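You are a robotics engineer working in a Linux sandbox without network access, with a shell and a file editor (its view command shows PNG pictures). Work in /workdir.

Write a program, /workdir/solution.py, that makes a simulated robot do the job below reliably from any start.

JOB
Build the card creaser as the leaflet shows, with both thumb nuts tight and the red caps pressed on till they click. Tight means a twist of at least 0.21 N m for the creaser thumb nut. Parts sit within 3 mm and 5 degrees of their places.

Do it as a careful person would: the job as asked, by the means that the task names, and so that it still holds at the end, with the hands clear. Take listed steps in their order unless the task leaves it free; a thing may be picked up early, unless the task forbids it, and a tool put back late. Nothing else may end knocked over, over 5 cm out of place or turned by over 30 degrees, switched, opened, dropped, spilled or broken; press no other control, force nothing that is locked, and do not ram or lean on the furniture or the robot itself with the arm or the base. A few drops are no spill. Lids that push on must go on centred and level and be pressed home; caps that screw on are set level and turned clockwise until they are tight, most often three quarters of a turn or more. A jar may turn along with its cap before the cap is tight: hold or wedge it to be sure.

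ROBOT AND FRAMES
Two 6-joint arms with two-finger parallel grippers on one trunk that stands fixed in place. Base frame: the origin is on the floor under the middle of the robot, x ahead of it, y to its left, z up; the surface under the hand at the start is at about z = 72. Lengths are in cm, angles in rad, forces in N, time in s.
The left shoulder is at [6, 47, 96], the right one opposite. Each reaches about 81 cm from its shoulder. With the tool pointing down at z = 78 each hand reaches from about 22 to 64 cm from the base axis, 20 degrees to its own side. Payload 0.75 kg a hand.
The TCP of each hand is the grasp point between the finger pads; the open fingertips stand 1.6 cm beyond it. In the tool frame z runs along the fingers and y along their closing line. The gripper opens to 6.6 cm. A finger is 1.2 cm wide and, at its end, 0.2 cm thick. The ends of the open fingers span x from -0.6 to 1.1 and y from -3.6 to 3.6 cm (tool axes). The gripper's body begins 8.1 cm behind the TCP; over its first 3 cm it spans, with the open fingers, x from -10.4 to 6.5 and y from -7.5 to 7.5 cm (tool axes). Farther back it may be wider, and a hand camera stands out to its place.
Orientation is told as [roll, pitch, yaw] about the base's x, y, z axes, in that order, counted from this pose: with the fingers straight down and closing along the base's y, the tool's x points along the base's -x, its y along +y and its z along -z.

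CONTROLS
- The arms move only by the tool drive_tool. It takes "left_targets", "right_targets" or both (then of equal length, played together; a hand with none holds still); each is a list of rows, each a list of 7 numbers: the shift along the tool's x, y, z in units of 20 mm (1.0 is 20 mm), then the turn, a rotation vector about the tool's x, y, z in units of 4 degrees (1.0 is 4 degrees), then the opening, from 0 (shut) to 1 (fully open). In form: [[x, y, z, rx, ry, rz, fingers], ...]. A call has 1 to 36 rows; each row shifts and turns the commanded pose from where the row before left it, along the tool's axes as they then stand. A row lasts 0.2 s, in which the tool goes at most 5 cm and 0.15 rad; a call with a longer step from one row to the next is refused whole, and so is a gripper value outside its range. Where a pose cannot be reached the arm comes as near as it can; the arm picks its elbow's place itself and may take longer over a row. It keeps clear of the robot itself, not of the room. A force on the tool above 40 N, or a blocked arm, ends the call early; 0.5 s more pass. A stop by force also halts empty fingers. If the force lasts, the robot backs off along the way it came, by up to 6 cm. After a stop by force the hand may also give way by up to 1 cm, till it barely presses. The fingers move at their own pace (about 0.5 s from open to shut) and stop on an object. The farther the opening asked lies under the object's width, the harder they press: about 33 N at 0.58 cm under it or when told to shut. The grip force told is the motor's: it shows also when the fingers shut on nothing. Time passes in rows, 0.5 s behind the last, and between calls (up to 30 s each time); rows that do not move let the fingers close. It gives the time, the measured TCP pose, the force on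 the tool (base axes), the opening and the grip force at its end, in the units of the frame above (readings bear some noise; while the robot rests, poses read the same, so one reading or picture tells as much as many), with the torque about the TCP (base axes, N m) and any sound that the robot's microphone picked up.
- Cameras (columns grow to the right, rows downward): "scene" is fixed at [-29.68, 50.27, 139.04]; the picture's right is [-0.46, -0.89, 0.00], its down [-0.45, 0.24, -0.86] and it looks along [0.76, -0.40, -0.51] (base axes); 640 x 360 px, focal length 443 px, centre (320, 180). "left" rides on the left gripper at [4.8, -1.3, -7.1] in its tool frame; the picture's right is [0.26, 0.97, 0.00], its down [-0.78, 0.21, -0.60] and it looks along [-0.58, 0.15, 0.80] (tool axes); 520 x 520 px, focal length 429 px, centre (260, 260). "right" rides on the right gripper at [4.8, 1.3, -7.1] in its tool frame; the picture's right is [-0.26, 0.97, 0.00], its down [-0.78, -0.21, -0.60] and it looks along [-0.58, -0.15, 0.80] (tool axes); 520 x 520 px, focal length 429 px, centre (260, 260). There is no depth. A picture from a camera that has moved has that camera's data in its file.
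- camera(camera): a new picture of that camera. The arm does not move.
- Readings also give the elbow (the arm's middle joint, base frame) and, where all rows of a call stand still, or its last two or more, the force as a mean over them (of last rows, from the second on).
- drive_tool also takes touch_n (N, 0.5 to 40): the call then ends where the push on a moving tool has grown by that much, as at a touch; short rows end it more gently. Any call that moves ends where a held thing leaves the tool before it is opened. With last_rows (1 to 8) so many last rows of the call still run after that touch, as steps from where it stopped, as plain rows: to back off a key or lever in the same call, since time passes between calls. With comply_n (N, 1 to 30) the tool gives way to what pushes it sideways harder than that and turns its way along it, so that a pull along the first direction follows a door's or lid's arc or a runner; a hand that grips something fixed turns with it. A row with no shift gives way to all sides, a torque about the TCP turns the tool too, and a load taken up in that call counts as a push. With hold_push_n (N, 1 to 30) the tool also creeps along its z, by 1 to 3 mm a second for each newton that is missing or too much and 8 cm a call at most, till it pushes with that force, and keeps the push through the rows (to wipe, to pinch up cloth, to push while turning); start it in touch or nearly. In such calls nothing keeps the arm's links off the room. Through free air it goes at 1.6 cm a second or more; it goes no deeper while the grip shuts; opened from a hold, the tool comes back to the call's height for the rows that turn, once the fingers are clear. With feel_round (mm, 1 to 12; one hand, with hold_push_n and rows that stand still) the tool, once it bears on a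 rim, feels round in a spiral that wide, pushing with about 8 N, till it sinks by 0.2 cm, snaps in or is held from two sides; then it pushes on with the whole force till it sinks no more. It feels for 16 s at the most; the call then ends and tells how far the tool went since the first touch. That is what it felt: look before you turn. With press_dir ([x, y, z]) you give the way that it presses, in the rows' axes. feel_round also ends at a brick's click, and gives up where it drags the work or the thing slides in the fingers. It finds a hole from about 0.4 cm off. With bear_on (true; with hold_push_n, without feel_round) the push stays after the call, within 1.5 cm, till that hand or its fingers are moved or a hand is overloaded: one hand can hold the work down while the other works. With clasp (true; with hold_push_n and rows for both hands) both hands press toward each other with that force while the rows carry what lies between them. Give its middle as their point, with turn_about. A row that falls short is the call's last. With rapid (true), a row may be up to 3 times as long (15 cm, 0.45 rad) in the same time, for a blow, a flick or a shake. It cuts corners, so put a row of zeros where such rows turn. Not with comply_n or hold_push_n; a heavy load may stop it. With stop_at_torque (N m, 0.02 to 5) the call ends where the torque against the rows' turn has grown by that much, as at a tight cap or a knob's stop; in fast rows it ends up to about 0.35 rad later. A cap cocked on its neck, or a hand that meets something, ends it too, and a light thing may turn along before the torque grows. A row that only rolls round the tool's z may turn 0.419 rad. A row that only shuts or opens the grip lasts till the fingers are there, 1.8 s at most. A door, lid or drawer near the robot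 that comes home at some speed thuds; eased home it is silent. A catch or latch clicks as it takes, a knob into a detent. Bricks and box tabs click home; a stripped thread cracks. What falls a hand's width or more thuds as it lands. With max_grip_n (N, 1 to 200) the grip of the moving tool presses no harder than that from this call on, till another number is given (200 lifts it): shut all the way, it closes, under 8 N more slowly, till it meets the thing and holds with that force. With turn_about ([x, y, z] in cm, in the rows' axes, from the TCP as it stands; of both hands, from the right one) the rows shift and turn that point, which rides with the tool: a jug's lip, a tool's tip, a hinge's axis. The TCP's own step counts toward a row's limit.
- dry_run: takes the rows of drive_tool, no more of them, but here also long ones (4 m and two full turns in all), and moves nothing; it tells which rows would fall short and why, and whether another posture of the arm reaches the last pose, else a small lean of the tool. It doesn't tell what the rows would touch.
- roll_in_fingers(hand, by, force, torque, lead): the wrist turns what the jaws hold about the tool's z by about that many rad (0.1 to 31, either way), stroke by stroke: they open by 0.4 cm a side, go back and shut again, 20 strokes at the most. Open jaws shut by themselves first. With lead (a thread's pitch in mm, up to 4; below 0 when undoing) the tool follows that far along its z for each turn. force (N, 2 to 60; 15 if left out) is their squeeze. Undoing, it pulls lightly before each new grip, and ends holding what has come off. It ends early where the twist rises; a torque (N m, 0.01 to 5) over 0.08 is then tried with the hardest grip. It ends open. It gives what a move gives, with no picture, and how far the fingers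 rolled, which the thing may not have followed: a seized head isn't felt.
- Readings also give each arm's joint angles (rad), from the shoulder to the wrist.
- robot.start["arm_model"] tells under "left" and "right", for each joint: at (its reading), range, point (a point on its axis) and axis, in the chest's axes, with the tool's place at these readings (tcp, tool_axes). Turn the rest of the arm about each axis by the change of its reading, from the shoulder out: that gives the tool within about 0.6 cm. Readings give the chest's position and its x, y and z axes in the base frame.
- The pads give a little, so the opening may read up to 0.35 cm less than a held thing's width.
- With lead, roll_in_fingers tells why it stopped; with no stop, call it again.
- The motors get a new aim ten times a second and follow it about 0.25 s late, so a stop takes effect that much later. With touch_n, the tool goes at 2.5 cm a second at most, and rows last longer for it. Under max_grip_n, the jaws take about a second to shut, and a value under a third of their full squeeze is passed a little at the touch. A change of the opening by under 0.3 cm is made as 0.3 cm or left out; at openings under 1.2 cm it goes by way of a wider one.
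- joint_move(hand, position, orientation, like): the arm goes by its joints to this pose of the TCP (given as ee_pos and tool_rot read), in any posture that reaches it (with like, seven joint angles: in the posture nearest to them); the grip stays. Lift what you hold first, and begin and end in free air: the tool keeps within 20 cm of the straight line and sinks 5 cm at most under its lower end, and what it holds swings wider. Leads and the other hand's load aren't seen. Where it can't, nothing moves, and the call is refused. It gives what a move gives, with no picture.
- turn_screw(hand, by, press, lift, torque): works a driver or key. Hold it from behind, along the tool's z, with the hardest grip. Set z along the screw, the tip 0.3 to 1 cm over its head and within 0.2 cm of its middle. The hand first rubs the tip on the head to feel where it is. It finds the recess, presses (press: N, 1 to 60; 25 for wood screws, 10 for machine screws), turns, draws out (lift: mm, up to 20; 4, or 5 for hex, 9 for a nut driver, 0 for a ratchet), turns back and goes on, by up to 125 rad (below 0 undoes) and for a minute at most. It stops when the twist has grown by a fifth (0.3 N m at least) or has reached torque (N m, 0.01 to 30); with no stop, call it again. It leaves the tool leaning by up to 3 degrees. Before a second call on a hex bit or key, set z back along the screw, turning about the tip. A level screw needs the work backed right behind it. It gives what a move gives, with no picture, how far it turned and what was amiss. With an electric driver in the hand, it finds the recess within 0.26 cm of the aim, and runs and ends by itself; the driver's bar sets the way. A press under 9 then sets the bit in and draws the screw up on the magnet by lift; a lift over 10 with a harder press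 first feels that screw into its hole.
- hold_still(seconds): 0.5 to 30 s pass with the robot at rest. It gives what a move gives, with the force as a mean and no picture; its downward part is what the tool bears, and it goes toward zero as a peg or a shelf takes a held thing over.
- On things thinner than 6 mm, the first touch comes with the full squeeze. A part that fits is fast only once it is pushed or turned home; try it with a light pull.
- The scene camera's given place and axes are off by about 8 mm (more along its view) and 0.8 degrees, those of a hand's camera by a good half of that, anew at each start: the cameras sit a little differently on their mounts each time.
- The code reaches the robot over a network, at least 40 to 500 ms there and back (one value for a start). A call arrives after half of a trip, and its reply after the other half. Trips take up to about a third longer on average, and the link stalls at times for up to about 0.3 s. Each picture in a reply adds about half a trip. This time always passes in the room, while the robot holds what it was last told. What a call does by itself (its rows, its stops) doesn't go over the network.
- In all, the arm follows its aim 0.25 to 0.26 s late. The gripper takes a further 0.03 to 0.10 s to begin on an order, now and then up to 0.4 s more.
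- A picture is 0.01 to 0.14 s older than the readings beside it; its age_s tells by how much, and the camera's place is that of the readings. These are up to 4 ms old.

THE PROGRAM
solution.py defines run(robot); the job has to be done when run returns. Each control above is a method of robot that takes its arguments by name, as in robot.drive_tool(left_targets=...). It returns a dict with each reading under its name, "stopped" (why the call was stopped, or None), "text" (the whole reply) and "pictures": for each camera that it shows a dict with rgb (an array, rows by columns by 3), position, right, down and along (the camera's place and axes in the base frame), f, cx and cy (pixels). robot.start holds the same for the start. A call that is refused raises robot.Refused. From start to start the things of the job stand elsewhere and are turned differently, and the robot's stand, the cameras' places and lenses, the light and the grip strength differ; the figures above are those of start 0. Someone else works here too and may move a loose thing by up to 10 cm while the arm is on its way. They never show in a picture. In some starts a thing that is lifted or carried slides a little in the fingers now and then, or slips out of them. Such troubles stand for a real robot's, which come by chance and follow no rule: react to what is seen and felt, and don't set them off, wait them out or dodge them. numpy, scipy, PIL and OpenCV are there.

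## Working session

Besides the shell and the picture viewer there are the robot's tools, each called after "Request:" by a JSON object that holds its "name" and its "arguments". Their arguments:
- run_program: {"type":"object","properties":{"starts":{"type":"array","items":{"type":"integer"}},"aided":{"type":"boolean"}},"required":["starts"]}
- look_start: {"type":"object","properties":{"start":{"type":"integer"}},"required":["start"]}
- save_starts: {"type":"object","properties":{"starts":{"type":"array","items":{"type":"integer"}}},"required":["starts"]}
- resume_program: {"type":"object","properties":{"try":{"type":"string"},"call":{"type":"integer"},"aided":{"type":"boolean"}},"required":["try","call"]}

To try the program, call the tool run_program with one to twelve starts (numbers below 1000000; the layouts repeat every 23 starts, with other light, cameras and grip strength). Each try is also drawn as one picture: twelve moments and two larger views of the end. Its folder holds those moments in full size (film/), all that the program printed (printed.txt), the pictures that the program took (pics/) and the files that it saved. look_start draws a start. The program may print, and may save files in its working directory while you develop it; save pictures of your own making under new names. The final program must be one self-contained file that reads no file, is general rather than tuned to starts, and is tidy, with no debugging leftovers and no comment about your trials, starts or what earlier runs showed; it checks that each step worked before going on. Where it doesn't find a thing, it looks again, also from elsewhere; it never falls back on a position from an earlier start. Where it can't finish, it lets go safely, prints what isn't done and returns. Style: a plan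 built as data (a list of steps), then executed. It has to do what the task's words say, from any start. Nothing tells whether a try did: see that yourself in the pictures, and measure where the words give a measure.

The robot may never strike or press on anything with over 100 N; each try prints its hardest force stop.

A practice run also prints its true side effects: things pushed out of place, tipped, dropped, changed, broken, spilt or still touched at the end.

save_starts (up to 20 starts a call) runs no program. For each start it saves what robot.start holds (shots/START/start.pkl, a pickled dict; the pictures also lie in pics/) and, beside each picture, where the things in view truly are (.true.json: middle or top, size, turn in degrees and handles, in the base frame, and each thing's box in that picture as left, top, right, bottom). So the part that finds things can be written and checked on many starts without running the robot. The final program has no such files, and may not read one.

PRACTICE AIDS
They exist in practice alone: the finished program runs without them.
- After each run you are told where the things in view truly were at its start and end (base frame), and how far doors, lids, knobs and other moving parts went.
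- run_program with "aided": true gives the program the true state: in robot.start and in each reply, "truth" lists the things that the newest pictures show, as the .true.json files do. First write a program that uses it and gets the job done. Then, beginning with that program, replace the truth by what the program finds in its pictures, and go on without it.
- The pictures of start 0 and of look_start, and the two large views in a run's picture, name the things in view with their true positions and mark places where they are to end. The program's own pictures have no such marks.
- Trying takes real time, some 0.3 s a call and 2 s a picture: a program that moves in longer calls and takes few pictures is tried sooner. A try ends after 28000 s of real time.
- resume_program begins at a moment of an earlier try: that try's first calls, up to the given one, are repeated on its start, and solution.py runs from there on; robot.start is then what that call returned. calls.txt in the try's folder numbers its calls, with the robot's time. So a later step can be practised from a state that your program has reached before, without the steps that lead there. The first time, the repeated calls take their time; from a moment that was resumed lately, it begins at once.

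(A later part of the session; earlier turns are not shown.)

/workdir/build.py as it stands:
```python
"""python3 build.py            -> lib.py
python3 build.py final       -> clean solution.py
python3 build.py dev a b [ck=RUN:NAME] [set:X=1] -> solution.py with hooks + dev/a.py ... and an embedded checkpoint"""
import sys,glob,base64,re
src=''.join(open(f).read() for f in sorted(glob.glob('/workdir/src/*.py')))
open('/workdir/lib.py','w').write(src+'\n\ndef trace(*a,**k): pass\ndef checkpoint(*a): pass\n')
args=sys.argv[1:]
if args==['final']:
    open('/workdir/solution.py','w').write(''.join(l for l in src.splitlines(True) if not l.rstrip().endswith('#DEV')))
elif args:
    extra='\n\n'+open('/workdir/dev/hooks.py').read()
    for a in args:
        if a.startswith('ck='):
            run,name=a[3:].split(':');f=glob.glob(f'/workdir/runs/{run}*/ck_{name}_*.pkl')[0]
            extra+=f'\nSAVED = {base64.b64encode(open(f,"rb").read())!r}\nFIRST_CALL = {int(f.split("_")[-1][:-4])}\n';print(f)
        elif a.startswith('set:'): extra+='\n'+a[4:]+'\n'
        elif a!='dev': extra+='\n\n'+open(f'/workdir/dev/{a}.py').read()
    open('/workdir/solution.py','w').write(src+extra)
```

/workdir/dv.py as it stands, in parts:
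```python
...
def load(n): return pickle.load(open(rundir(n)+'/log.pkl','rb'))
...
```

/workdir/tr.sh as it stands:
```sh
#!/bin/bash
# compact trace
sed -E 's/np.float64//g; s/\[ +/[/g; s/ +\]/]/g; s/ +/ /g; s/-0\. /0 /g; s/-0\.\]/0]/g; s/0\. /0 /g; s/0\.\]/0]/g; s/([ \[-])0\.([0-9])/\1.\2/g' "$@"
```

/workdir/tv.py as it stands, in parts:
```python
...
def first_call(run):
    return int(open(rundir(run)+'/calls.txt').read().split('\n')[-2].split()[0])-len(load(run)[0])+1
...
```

```bash
cd /workdir; wc -l src/*; cat src/n_handle.py
```

```text
   110 src/a_geom.py
   121 src/b_shapes.py
    84 src/c_parts.py
    65 src/d_links.py
    91 src/d_room.py
   153 src/e_arm.py
   154 src/f_view.py
   100 src/g_calibrate.py
   202 src/h_find.py
   252 src/i_plan.py
   137 src/m_bench.py
   286 src/n_handle.py
   460 src/p_build.py
  2215 total


# ---------------------------------------------------------------- taking parts and putting them down

FINE = (6, 4, 3, 2, 1.5, 1, 1)
EASY, AWKWARD, DETOUR = 3.3, 3.0, 2.0


@dataclass
class Move:
    """Which arm takes which part in what way, and the seats that it may then bring it to."""
    cost: float
    arm: Arm = None
    part: Part = None
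    pick: Pick = None
    seats: list = None


class Handler(Bench):
    def __init__(self, robot):
        super().__init__(robot)
        self.tried = []

    def plan_move(self, part, seats, later=()):
        """The first move of the easiest way to get a part to the first seat, with rests at the others as needed.

        later are things that will have grown by the time of the next move; with them the first move ends at a rest.
        """
        kind, others, first = part.kind, self.things(part) + list(later), int(bool(later))
        usual = backed(grips(kind)[0], -min(kind.depth, 0.6))
        puts = {arm: np.array([seat_options(arm.links, kind, seat, usual, others)[0] for seat in seats]) for arm in self.arms.values()}
        takes = {arm: np.full(costs.shape, np.inf) for arm, costs in puts.items()}
        for arm, k in itertools.product(puts, range(1, len(seats))):
            for pick in pick_options(arm.links, kind, seats[k].pose, others, thorough=False):
                takes[arm][k, pick.grip] = pick.cost
        work = np.r_[0, np.full(len(seats) - 1, np.inf)]
        for _ in range(4):
            onward = {arm: (costs + work[:, None]).min(0) for arm, costs in puts.items()}
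            work[1:] = DETOUR + np.min([takes[arm] + onward[arm] for arm in puts], (0, 2))[1:]
        onward = {arm: (costs + work[:, None])[first:].min(0, initial=np.inf) for arm, costs in puts.items()}
        seats = [replace(seat, work_left=left) for seat, left in zip(seats[first:], work[first:]) if np.isfinite(left)]
        moves = [Move(pick.cost + onward[arm][pick.grip] + self.misgiving(pick.tool), arm, part, pick, seats)
                 for arm in puts for pick in pick_options(arm.links, kind, part.pose, self.things(part))]
        return min(moves, key=lambda move: move.cost, default=Move(np.inf))

    def misgiving(self, tool):
        """What speaks against a grip because ones like it have led to setbacks."""
        return 0.7 * sum(norm(difference(tool, tried) * (1, 1, 1, 5, 5, 5)) < 2.5 for tried in self.tried) ** 2

    def rests_for(self, part, later=()):
        return resting_places(part.kind, self.board, self.arms.values(), self.things(part) + list(later))

    def pick_cost(self, kind, place, things, thorough=True):
        return min([pick.cost for arm in self.arms.values() for pick in pick_options(arm.links, kind, place, things, thorough)],
                   default=np.inf)

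    def plan_shove(self, part, later):
        """The cost, the arm and the tool's pose for the shove that leaves a part easiest to take, and that shove."""
        others, options = self.things(part), [(np.inf,)]
        balls = part_balls(part.kind, pose())
        for shove in shoves(part, self.ground):
            sweep = shifted(between(part.pose, shove.place, 4)[1:], 0.8 * Z)
            if clearance(sweep, balls, self.things(self.board, *self.parts), 1).min() > 0.4:
                pushes = [(*best_shove_pose(arm.links, shove, part, others), arm) for arm in self.arms.values()]
                cost, tool, arm = min(pushes, key=lambda push: push[0])
                if np.isfinite(cost):
                    crowded = clearance(sweep, balls, self.things(part, self.board), 1).min() < 0.4
                    cost = 0.4 * cost + min(self.pick_cost(part.kind, shove.place, others + list(later)), 9) + 3 * crowded
                    options.append((cost + self.misgiving(tool), arm, tool, shove))
        return min(options, key=lambda option: option[0])

    def shove(self, part, than, later=()):
        """Pushes a part to where it is easier to take, if that costs less than so much; tells whether it did."""
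        cost, *plan = self.plan_shove(part, later)
        trace("shove", part.kind.name, cost, than)  #DEV
        if cost >= than:
            return False
        (arm, tool, shove), seen = plan, part.centre
        self.tried.append(tool)
        self.make_sure(arm, part, 0)
        if norm(part.centre - seen) < 1:
            tool, arm.opening, load = shifted(tool, part.centre - seen + 0.3 * shove.hooked * Z), 0, 5 * shove.hooked
            self.travel(arm, arm.links.joints(shifted(tool, HOVER * Z)), 2.0)
            arm.glide(shifted(tool, 0.6 * Z))
            arm.settle(tool, 0.1 if shove.hooked else 0.3, 0.1)
            part.pose, part.score = shove.place, 0
            arm.press(load)
            arm.glide(shifted(arm.tool, shove.way), 0.35)
            trace("shoved", shove.hooked, shove.way, difference(arm.tool, shifted(tool, shove.way)), arm.force)  #DEV
            arm.press(-load)
            arm.glide(shifted(arm.tool, HOVER * Z - 0.6 * unit(shove.way)))
        return True

    def choose(self, parts, seat):
        move = min((self.plan_move(part, [seat]) for part in parts), key=lambda move: move.cost, default=Move(np.inf))
        for part in parts:
            if move.cost > EASY:
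                move = min(move, self.plan_move(part, [seat, *self.rests_for(part)]), key=lambda move: move.cost)
        return move

    def examine(self, part, views, slack):
        """Brings a part's pose up to date from close views; a part that isn't there gets the score 0."""
        for shifts in ([0 * X], 0.4 * np.array([X, -X, Y, -Y])):
            found = fit_part(part.kind, [shifted(part.pose, shift) for shift in shifts], views, self.things(part), slack)
            trace("examine", part.kind.name, found.score, difference(found.pose, part.pose), shape=part.shape, pose=found.pose, start=part.pose)  #DEV
            if found.score > LIKELY:
                part.pose, part.score = found.pose, found.score
                return
        part.score = 0
        raise Setback(f"the {part.kind.name} isn't where it was")

    def rethink(self, part, views):
        """The best fit to close views among all ways in which a part may lie at its spot."""
        starts = [part.pose] + [start for _, rotations in rests(part.kind) for rotation in rotations[::3]
                                for start in ways_to_lie(part.kind, pose(part.centre, rotation), self.ground)]
        found = fit_part(part.kind, starts, views, self.things(part))
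        trace("rethink", found.score, difference(found.pose, part.pose), shape=part.shape, pose=found.pose)  #DEV
        return found

    def make_sure(self, arm, part, swing, opening=OPEN_GAP):
        """Looks at a part from close by and, in doubt, from a second side."""
        views = [self.look_at(arm, part.centre, swing, 0, 21, opening)]
        self.examine(part, views, 0.01)
        if part.score < FAIR or part.kind in (CAP, NUT):
            views.append(self.look_at(arm, part.centre, swing - np.copysign(70, swing), 10, 21, opening))
            found = self.rethink(part, views)
            if angle(found.axis, part.axis) > 0.15 or norm(found.centre - part.centre) > 0.3:
                part.pose = found.pose
        return views

    def take(self, move):
        """Comes down on a part, looking as it goes; grips it and lifts it."""
        arm, part, pick = move.arm, move.part, move.pick
        part.pose = pick.frame
        self.tried.append(pick.tool)
        reach, (x, y) = part.centre - arm.links.shoulder, pick.tool[:2, 1]
        hold = apply(inverse(pick.frame) @ pick.tool, FINGER_TIP)

        def aim():
            moved = apply(part.pose, hold) - apply(pick.frame, hold)
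            turned = part.shape.blocks and angle(part.pose[:3, 0], pick.frame[:3, 0]) > 0.1
            if norm(moved) > 1 or angle(part.axis, pick.frame[:3, 2]) > 0.2 or turned:
                raise Setback(f"the {part.kind.name} lies otherwise than it seemed to")
            return shifted(pick.tool, moved)

        views = self.make_sure(arm, part, -np.degrees(np.arctan2(reach[0] * x + reach[1] * y, reach[0] * y - reach[1] * x)), pick.gap)
        self.travel(arm, arm.links.joints(shifted(aim(), HOVER * pick.back)), 2.0)
        self.examine(part, [*views, arm.look()], [3] * len(views) + [0.01])
        arm.glide(shifted(aim(), 0.7 * pick.back))
        arm.settle(aim(), 0.12, 0.1)
        trace("at pick", difference(arm.tool, aim()), arm.force)  #DEV
        arm.held, arm.in_hand = part, squared_up(inverse(arm.tool) @ part.pose)
        arm.set_fingers(0)
        trace("gripped", arm.gap, arm.reply[arm.hand + "_finger_force"], difference(arm.tool, pick.tool))  #DEV
        if abs(arm.gap - part.kind.width + 0.1) > 0.4:
            self.let_go(arm, HOVER, pick.gap)
            raise Setback(f"the {part.kind.name} wasn't gripped squarely")
        height = part.centre[2]
        for _ in range(2):
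            if part.centre[2] < height + 3.3:
                arm.glide(shifted(arm.tool, (height + 4.2 - part.centre[2]) * Z), 0.6)
                self.measure_held(arm, arm.look())

    def measure_held(self, arm, view):
        """Finds how the part sits in the fingers, where it may have slid down or swung round."""
        shape, expected = arm.held.shape, view.tool @ arm.in_hand
        fits = []
        for slide, swing in itertools.product(np.arange(0, 0.7 + shape.half[2] * 0.6, 0.5), (0, 0.3, -0.3)):
            swung = view.tool @ pose(FINGER_TIP, about(1, swing)) @ pose(-FINGER_TIP) @ arm.in_hand
            fit = fit_edges(shape, shifted(swung, -slide * Z), [view], (14, 10, 8) + FINE, (0.3, 0.1, 0.3, 0.04, 0.08, 0.04),
                            self.things(arm.held), axes=view.tool[:3, :3])
            groove = groove_match(AXLE, fit.pose, [view]) if arm.held.kind is AXLE else 0
            fits.append((fit.support * fit.count / (fit.count + 20) + 0.4 * groove - 0.16 * bool(slide or swing) - 0.05 * abs(swing), fit))
        fit = max(fits, key=lambda fit: fit[0])[1]
        trace("held", arm.gap, fit.support, fit.count, difference(inverse(view.tool) @ fit.pose, arm.in_hand), shape=arm.held.shape, pose=fit.pose, start=expected)  #DEV
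        arm.in_hand, arm.held.pose = inverse(view.tool) @ fit.pose, fit.pose
        if abs(arm.gap - arm.held.kind.width + 0.1) > 0.4 or fit.support < 0.3:
            raise Setback(f"the {arm.held.kind.name} isn't held as it should be")

    def carry(self, arm, seats):
        """Brings the held part over the seat that suits its grip best; gives that seat, the tool's pose there and the drop."""
        for _ in range(3):
            in_hand, options = arm.in_hand, []
            for seat in seats:
                cost, tools, drop = seat_options(arm.links, arm.held.kind, seat, inverse(in_hand)[None], self.things(arm.held))
                options.append((cost[0] + seat.work_left, seat, tools[0], drop[0]))
            cost, seat, tool, drop = min(options, key=lambda option: option[0])
            trace("seat", cost, seat.entry, seat.tip, drop, np.degrees(angle(tool[:3, 2], -Z)))  #DEV
            if not np.isfinite(cost):
                break
            self.travel(arm, arm.links.joints(shifted(tool, (seat.entry + OVER_SEAT) * Z)), 2.5)
            view = arm.look()
            self.measure_held(arm, view)
            if norm(difference(arm.in_hand, in_hand) * (1, 1, 1, 4, 4, 4)) < 0.5:
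                return seat, tool @ in_hand @ inverse(arm.in_hand), drop, view
        raise Setback(f"the {arm.held.kind.name} can't be put anywhere as it is held")

    def put_down(self, arm, seat, tool, drop):
        part = arm.held
        arm.glide(shifted(tool, (drop + 0.7) * Z))
        arm.settle(shifted(tool, (drop + 0.03) * Z), 0.3, 0.08, tries=3)
        trace("put", difference(arm.tool, tool), arm.force)  #DEV
        self.let_go(arm, HOVER, open_gap(part.kind, 0.8))
        part.pose = pose((*part.centre[:2], seat.pose[2, 3]), turn_onto(part.axis, seat.pose[:3, 2]) @ part.pose[:3, :3])

    def get_rid_of(self, arm):
        """Lays the held part on a free spot of the board: squarely if that can be done, else just as it is held."""
        part, seats = arm.held, self.rests_for(arm.held)
        try:
            return self.put_down(arm, *self.carry(arm, seats)[:3])
        except Setback:
            if arm.held is None:
                return
        headings, leans = (a.ravel() for a in np.meshgrid(np.radians(np.arange(0, 360, 30)), np.radians([0, 20, 40])))
        rotations = facing(headings, leans)
        depths = (arm.balls[:, 3] - (arm.balls[:, :3] @ np.swapaxes(rotations, 1, 2))[..., 2]).max(1)
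        tools = np.concatenate([pose(np.c_[seat.pose[:2, 3] - (rotations @ arm.in_hand[:3, 3])[:, :2], BOARD_Z + 0.3 + depths], rotations)
                                for seat in seats])
        cost = posture_cost(arm.links, tools, shifted(tools, HOVER * Z)) + room_cost(clearance(tools, arm.balls, self.things(part), 1))
        self.travel(arm, arm.links.joints(shifted(tools[cost.argmin()], HOVER * Z)), 2.0)
        arm.glide(tools[cost.argmin()])
        part.score *= abs(part.axis[2]) > 0.99
        self.let_go(arm, HOVER, open_gap(part.kind))

    def let_go(self, arm, rise, gap):
        arm.held = None
        arm.set_fingers(gap)
        arm.touching = False
        arm.glide(shifted(arm.tool, rise * Z), 1.2)

    def adopt(self, finds, count):
        """Adds the first so many finds that are certain, or stand a closer look, to the known parts; tells how many are lacking."""
        for part in finds:
            trace("search", part.kind.name, part.score, part.centre, part.axis) if count and part.score < CERTAIN else 0  #DEV
            if count and (part.score < CERTAIN or part.kind is AXLE):
                part = self.rethink(part, self.views_of([part.centre], (-40, 40), 5, 21))
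            if count and part.score > LIKELY:
                self.parts.append(part)
                count -= 1
        return count

    def take_stock(self):
        """Surveys the board and finds all parts."""
        views, finds = self.survey(), {}
        self.furnish(views)
        for kind in LOOSE_KINDS:
            finds[kind] = find_parts(kind, views, *self.base[:2, 3] + WORK_AREA, self.ground, self.things(), kind.count)
            self.parts += finds[kind][:kind.count]
        for kind in LOOSE_KINDS:
            self.parts = [part for part in self.parts if part.kind is not kind]
            for _ in range(self.adopt(finds[kind], kind.count)):
                self.search(kind)

    def search(self, kind, around=None):
        """Looks for a missing part: first round the point where it was, then all over the board from several sides."""
        low, high = self.board.pose[:2, 3] + SEARCH_AREA
        rounds = [(apply(self.board.pose, BOARD_SPOTS), swings, low, high) for swings in ((0,), (-50, 50))]
        if around is not None:
            rounds.insert(0, ([(*around[:2], BOARD_Z)], (-45, 0, 45), np.maximum(low, around[:2] - 14), np.minimum(high, around[:2] + 14)))
        for targets, swings, low, high in rounds:
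            finds = find_parts(kind, self.views_of(targets, swings, -15, 34), low, high, self.ground, self.things(), 1)
            trace("search", kind.name, [(round(float(p.score), 2), p.centre.round(1).tolist()) for p in finds])  #DEV
            if not self.adopt(finds, 1):
                return

    def recover(self, keep_hold=False):
        """After a setback: puts down what is still held, and finds what isn't where it was."""
        for arm in self.arms.values():
            arm.touching = False
            if arm.held is not None and not keep_hold:
                self.get_rid_of(arm)
        for part in [part for part in self.parts if part.score == 0]:
            self.parts.remove(part)
            self.search(part.kind, part.centre)

    def withdraw(self):
        """Lays down whatever is still held, and takes both hands clear of the work."""
        for arm in self.arms.values():
            arm.touching = False
            try:
                if arm.held is not None:
                    self.get_rid_of(arm)
                arm.opening = OPEN_GAP
                self.park(arm)
            except Setback as setback:
                print(f"The {arm.hand} hand isn't back in its place because {setback}.")
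```

```bash
cd /workdir; ls runs/043_start100 | tail -8; ls runs/043_start100/*.txt runs/043_start100/*.json 2>/dev/null; ls runs | grep -v start | head; python3 - <<'E'
from PIL import Image
a=Image.open('runs/043_start100/film/09_3576s.png');print(a.size)
E
```

```text
ck_stock_100.pkl
film
film.png
log.pkl
pics
printed.txt
solution.py
trace.txt
runs/043_start100/calls.txt
runs/043_start100/printed.txt
runs/043_start100/trace.txt
(640, 400)
```

View /workdir/runs/043_start100/film.png

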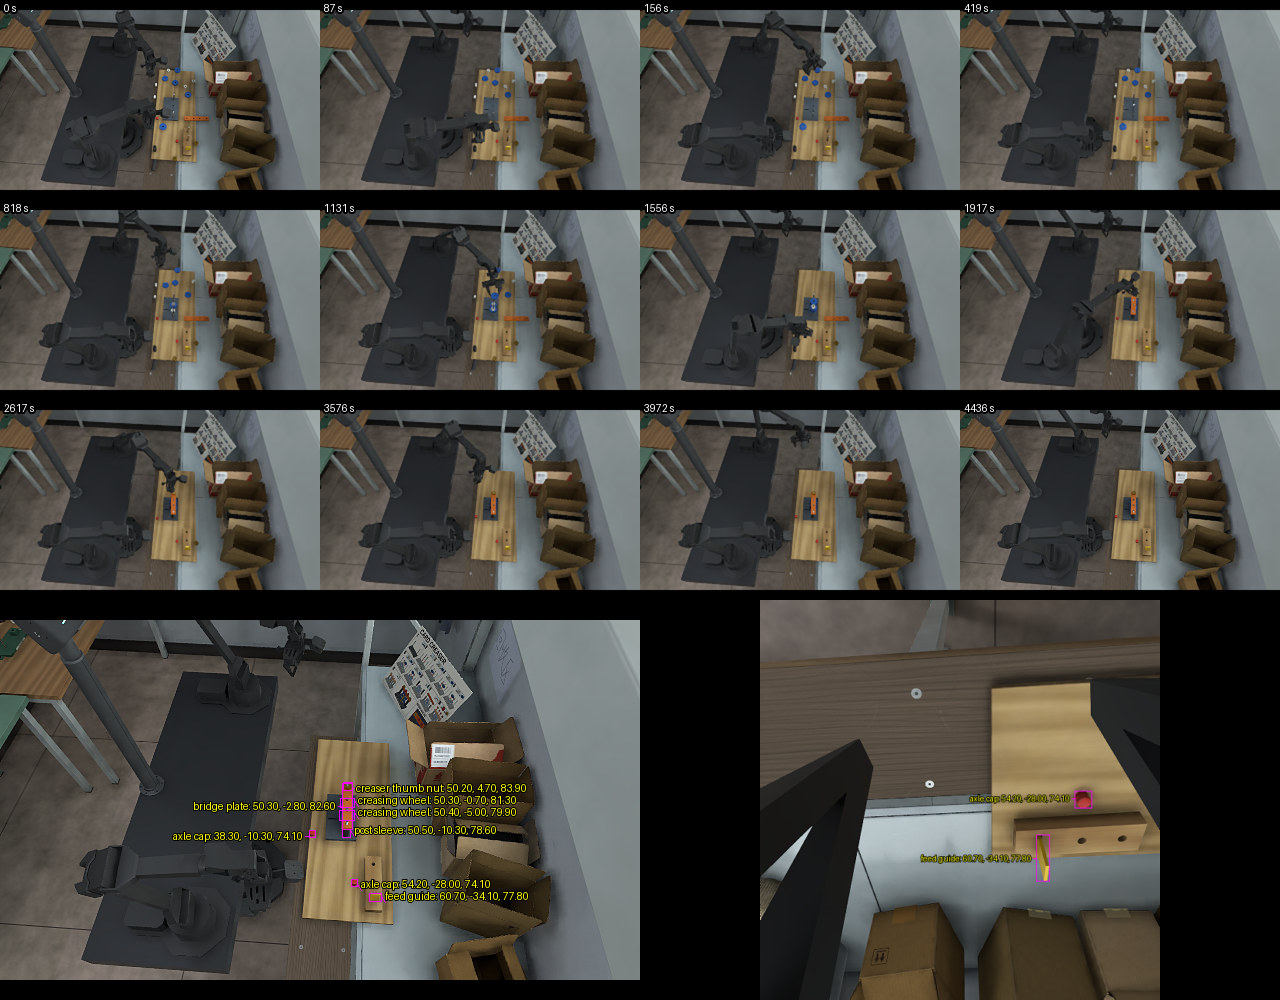

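```bash
cd /workdir; sed -n '1124,1134p' runs/043_start100/calls.txt | cut -c1-400; python3 - <<'E'
import pickle
L=pickle.load(open('/workdir/runs/043_start100/log.pkl','rb'))
print(type(L), len(L))
x=L[1130] if isinstance(L,list) else None
print(type(x), x.keys() if isinstance(x,dict) else str(x)[:1500])
E
cat tv.py | head -40; sed -n 1,60p t52.py
```

```text
1124 2662.4 s drive_tool
1125 2664.3 s drive_tool
1126 2665.6 s drive_tool
1127 2670.1 s drive_tool
1128 2671.3 s hold_still
1129 2671.6 s camera
1130 2676.1 s drive_tool
1131 2680.0 s drive_tool
1132 2681.2 s hold_still
1133 2681.4 s camera
1134 2685.4 s drive_tool
<class 'tuple'> 2
<class 'NoneType'> None
"""offline viewing of traced fits: python3 tv.py RUN call[:zoom] ..."""
from lib import *
import lib,io,sys
from dv import *
def loads(b):
    class U(pickle.Unpickler):
        def persistent_load(s,n): return getattr(lib,n,None)
    return U(io.BytesIO(b)).load()
def bench_of(run,name='*'):
    return loads(open(sorted(glob.glob(rundir(run)+f'/ck_{name}_*.pkl'))[0],'rb').read())
def first_call(run):
    return int(open(rundir(run)+'/calls.txt').read().split('\n')[-2].split()[0])-len(load(run)[0])+1
def view_at(run,i,b):
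    L,_=load(run)
    while L[i][0]!='camera': i-=1
    h=L[i][1]['camera'];j=i
    while h+'_finger_gap' not in L[j][2]: j-=1
    b.arms[h].gap=L[j][2][h+'_finger_gap']
    v=View(with_rgb(run,i,L[i][2])['pictures'][h],b.arms[h]);v.truth=L[i][2].get('truth');return v
def notes(run): return [(i,t,loads(k)) for i,t,k in [n for n in load(run)[1] if len(n)==3 and isinstance(n[2],bytes)]]
if __name__=='__main__':
    run=sys.argv[1];b=bench_of(run);N=notes(run);ims=[];off=first_call(run);lab=[]
    for a in sys.argv[2:]:
        i=int(a.split(':')[0])-off;v=view_at(run,i,b);im=canvas(v);z=float(a.split(':')[1]) if ':' in a else 1
        items=[(k['shape'],k['pose']) for j,t,k in N if j==i and 'shape' in k]
        im=overlay(v,items,z)
        if z>1:
            c=(v.project(items[0][1][:3,3]) if items else v.centre)*z;c=np.clip(c,260,520*z-260).astype(int);im=im[c[1]-260:c[1]+260,c[0]-260:c[0]+260]
        ims.append(im);lab.append(a)
    mont(ims,min(3,len(ims)),'v/a.png',1,lab)
"""held fits offline: chain from the pick's in_hand; compare with truth slide"""
from tv import *
import lib
def cases(run):
    b=bench_of(run,'stock');N=notes(run);L,_=load(run);first=True;out=[]
    kinds={tuple(k.shape.half):k for k in (AXLE,GUIDE,*LOOSE_KINDS)}
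    for i,t,k in N:
        if t=='examine': first=True
        if t=='held':
            v=view_at(run,i,b);kind=kinds[tuple(k["shape"].half)]
            if first: ih=inverse(v.tool)@k['start']
            out.append((i,kind,v,ih,first,inverse(v.tool)@k['pose']));first=False
    return b,out
NAMES={'axle':'axle','guide':'guide','ring':'ring','wheel':'wheel','sleeve':'sleeve','bridge':'bridge','nut':'nut','cap':'cap'}
def truth_in_hand(v,kind,p):
    c=[np.array(x['centre']) for x in v.truth or [] if kind.name in x['name']]
    c=[x for x in c if norm(x-p)<4]
    return min(c,key=lambda x:norm(x-p)) if c else None
if __name__=='__main__':
  want=sys.argv[1].split(',')
  for run in sys.argv[2:]:
    b,C=cases(run)
    for i,kind,v,ih,first,old in C:
        if kind.name not in want: continue
        arm=v.arm;arm.held=Part(kind,v.tool@ih);arm.in_hand=ih if first else last;arm.gap=v.gap
        b.parts=[arm.held];tr=[];lib.trace=lambda *a,**k:tr.append(a)
        try: b.measure_held(arm,v)
        except Setback as e: print(e)
        last=arm.in_hand;t=truth_in_hand(v,kind,(v.tool@ih)[:3,3])
        print(run[-2:],i,kind.name,'%.2f %d'%tr[0][2:4],'new',difference(last,ih).round(2),'old',difference(old,ih)[[0,2,4]].round(2),'vs truth',None if t is None else (arm.held.centre-t).round(1))
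```

```bash
cd /workdir; for s in 93 94 95 96 97 98 99 100 101 102 103 108; do echo "--- $s $(tail -1 runs/043_start$s/trace.txt | cut -c1-14)"; ./tr.sh runs/043_start$s/trace.txt | grep -E "setback|!|shoved|search" | grep -v "\['click" | head -14 | cut -c1-170; done
```

```text
--- 93 1191 2908s che
81 164s search nut .79 [20.81 3.41 73.52] [-1. .01 .02]
87 203s search sleeve .69 [43.21 -50.87 72.99] [.04 1. -.07]
1115 2751s ! drive_tool None ['snap']
1159 2838s ! drive_tool None ['snap']
--- 94 2041 4587s che
82 160s search wheel .77 [26.4 -6.72 73.59] [-.43 0 .9]
116 245s search ring [(0.72, [23.9, -60.7, 73.4]), (0.54, [23.9, -57.1, 73.4])]
116 245s search ring .72 [23.92 -60.67 73.4] [.99 .02 -.14]
123 268s search ring .54 [23.87 -57.11 73.4] [.99 .01 -.14]
180 402s search ring []
611 1383s search ring [(0.49, [59.1, -.6, 73.3])]
611 1383s search ring .49 [59.12 -.64 73.34] [1. .07 .04]
621 1412s setback the ring isn't where it was
633 1430s search ring [(0.59, [59.0, -.5, 73.3])]
633 1430s search ring .59 [59.04 -.47 73.34] [1. .08 .02]
645 1454s setback the ring isn't where it was
657 1472s search ring [(0.49, [59.0, -.5, 73.4])]
657 1472s search ring .49 [59.03 -.5 73.39] [1. .06 .06]
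690 1536s search ring [(0.72, [23.9, -61.0, 73.4]), (0.65, [23.8, -56.8, 73.4]), (0.5, [23.8, -53.8, 73.4]), (0.49, [59.2, -.6, 73.4])]
--- 95 1328 3296s che
1243 3109s ! drive_tool None ['snap']
1289 3212s ! drive_tool None ['snap']
--- 96 1248 3215s che
807 2044s setback the nut isn't where it was
821 2080s search nut [(0.96, [37.3, -16.1, 73.9])]
1035 2641s ! drive_tool stopped in row 1 (right hand): the force on the tool passed its limit at 40 N (the readings are from after the stop); the commanded pose is now th
1035 2641s setback the right arm was stopped on its way
1098 2811s ! drive_tool None ['snap']
1214 3134s ! drive_tool None ['snap']
--- 97 1577 3751s che
82 167s search nut .68 [37.75 -23.03 73.36] [-.77 .02 .63]
98 261s shoved True [-2.75 4.76 -.04] [-.61 -.23 -.54 .01 .01 -.01] [7.3 -4.2 -2.5]
109 278s search bridge [(1.08, [60.6, 12.5, 73.7])]
511 1259s shoved True [-2.75 4.76 .04] [-.68 -.2 -.53 0 .03 -.02] [7.2 -4.5 -.6]
522 1278s search ring [(1.0, [64.4, 15.2, 73.7])]
789 1875s setback the bridge stuck on its way down
919 2178s setback the nut is lost from sight
1431 3366s ! drive_tool None ['snap']
--- 98 1318 3096s che
83 177s search wheel .71 [31.93 -5.57 73.67] [-.46 0 .89]
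345 814s setback the wheel isn't where it was
359 849s search wheel [(0.94, [57.5, 31.8, 72.6])]
1238 2932s ! drive_tool None ['snap']
1287 3031s ! drive_tool None ['snap']
--- 99 1129 2639s che
81 160s search ring .78 [26.68 17.11 73.49] [-.66 -.02 .75]
1051 2481s ! drive_tool None ['snap']
1094 2568s ! drive_tool None ['snap']
--- 100 1882 4428s set
81 166s search ring .78 [36.29 18.9 73.52] [1. .04 .05]
87 209s search ring .78 [36.2 7.04 73.42] [.99 -.09 .05]
93 224s search sleeve .69 [40 -44.44 73.1] [.11 .99 -.06]
309 785s setback the wheel isn't where it was
323 819s search wheel [(0.88, [44.0, 18.4, 73.8])]
1130 2676s ! drive_tool stopped in row 14 (right hand): the held thing left the tool; the commanded pose is now the measured one ['thud']
1130 2676s setback the nut isn't in the fingers
1142 2696s search nut []
1169 2753s search nut []
1221 2877s search nut []
1249 2939s search nut []
1301 3064s search nut []
1301 3064s setback no nut was found that the arms can bring to its place
1332 3135s search nut []
--- 101 1269 2741s che
81 152s search cap .80 [62.26 -37.19 72.92] [-.97 .08 -.24]
1080 2325s ! drive_tool None ["row 1 (row 1: the arm can't take that pose from this posture; short by"]
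1080 2325s setback the right arm was stopped on its way
1161 2485s ! drive_tool None ['snap']
1238 2681s ! drive_tool None ['snap']
--- 102 1222 2825s che
447 1015s setback the ring didn't go on
1142 2665s ! drive_tool None ['snap']
1189 2760s ! drive_tool None ['snap']
--- 103 1319 3135s che
84 180s search ring .77 [59.22 -23.15 73.34] [.99 .11 .03]
91 229s search nut .74 [25.88 -15.62 73.42] [-1. -.04 -.01]
1183 2816s ! drive_tool None ['snap']
1286 3067s ! drive_tool None ['snap']
--- 108 1312 3187s che
88 176s search ring .75 [22. 11.86 73.56] [-.69 .01 .73]
95 225s search nut .75 [53.48 -22.57 73.24] [.85 -.2 .48]
102 245s search sleeve .66 [37.82 -31.26 72.85] [.02 1. -.01]
631 1521s setback the sleeve didn't go on
1173 2846s ! drive_tool None ['snap']
1229 2984s ! drive_tool None ['snap']
1260 3060s setback the guide isn't where it was
1273 3087s search guide [(0.86, [27.5, -3.7, 77.2])]
```

```bash
cd /workdir; export OMP_NUM_THREADS=1; python3 build.py >/dev/null; python3 - <<'E'
from t52 import *
run='043_start100'
L,_=load(run)
off=first_call(run)
print(off)
for i in range(1126-off,1134-off):
    c=L[i]
    print(i+off,c[0],{k:(np.round(v,2).tolist() if k.endswith('targets') and len(v)<3 else (len(v) if k.endswith('targets') else v)) for k,v in c[1].items()}, np.round(c[2].get('right_ee_pos',[0]),1), np.round(c[2].get('right_tool_rot',[0]),2), c[2].get('right_finger_gap'))
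print(L[1130-off][2]['text'][:1200])
E
python3 tv.py 043_start100 1129 1133 1136 1139 1142 2>&1 | tail -3
```

```text
0
1126 drive_tool {'right_targets': [[0.0, 0.0, 0.0, 0.0, 0.0, 0.0, 0.0], [0.0, 0.0, 0.0, 0.0, 0.0, 0.0, 0.0]]} [ 67.4 -28.6  75.5] [-0.18 -0.33  0.3 ] 2.94
1127 drive_tool {'right_targets': 19} [ 67.1 -28.6  79.2] [-0.17 -0.32  0.29] 2.87
1128 hold_still {'seconds': 0.5} [ 67.1 -28.7  79.3] [-0.17 -0.32  0.29] 2.87
1129 camera {'camera': 'right'} [0] [0] None
1130 drive_tool {'right_targets': 23} [ 55.8 -14.7  91.4] [-0.09 -0.33  0.65] 0.0
1131 drive_tool {'right_targets': 16} [ 37.4  -9.1 101.2] [0.02 0.03 0.79] 6.59
1132 hold_still {'seconds': 0.5} [ 37.4  -9.1 101.2] [0.02 0.03 0.79] 6.59
1133 camera {'camera': 'right'} [0] [0] None
clock: 2676.1
left_ee_pos: [28.05, 43.35, 103.86]
left_tool_rot: [-0.093, -0.018, -0.236]
left_contact_force: [0.0, -1.4, -0.4]
left_torque: [0.0, 0.0, 0.01]
left_finger_gap: 4.03
left_finger_force: 0.1
left_joint angles: [0.08, -0.452, 0.0, 2.084, 0.094, 1.508, -0.162]
left_elbow: [-1.71, 47.6, 125.58]
right_ee_pos: [55.85, -14.68, 91.41]
right_tool_rot: [-0.089, -0.332, 0.649]
right_contact_force: [1.9, 1.4, 1.3]
right_torque: [-0.09, 0.06, -0.02]
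right_finger_gap: 0.0
right_finger_force: 24.4
right_joint angles: [0.6, 0.674, 0.0, 1.08, -0.084, 1.054, -0.005]
right_elbow: [25.32, -33.8, 115.71]
right joints allow a turn about the tool's z of: [2.967, -2.967]
chest position: [-0.03, -0.01, 96.0]
chest axes: [[1.0, 0.0, 0.0], [0.0, 1.0, 0.0], [0.0, 0.0, 1.0]]
heard: thud
stopped in row 14 (right hand): the held thing left the tool; the commanded pose is now the measured one
```

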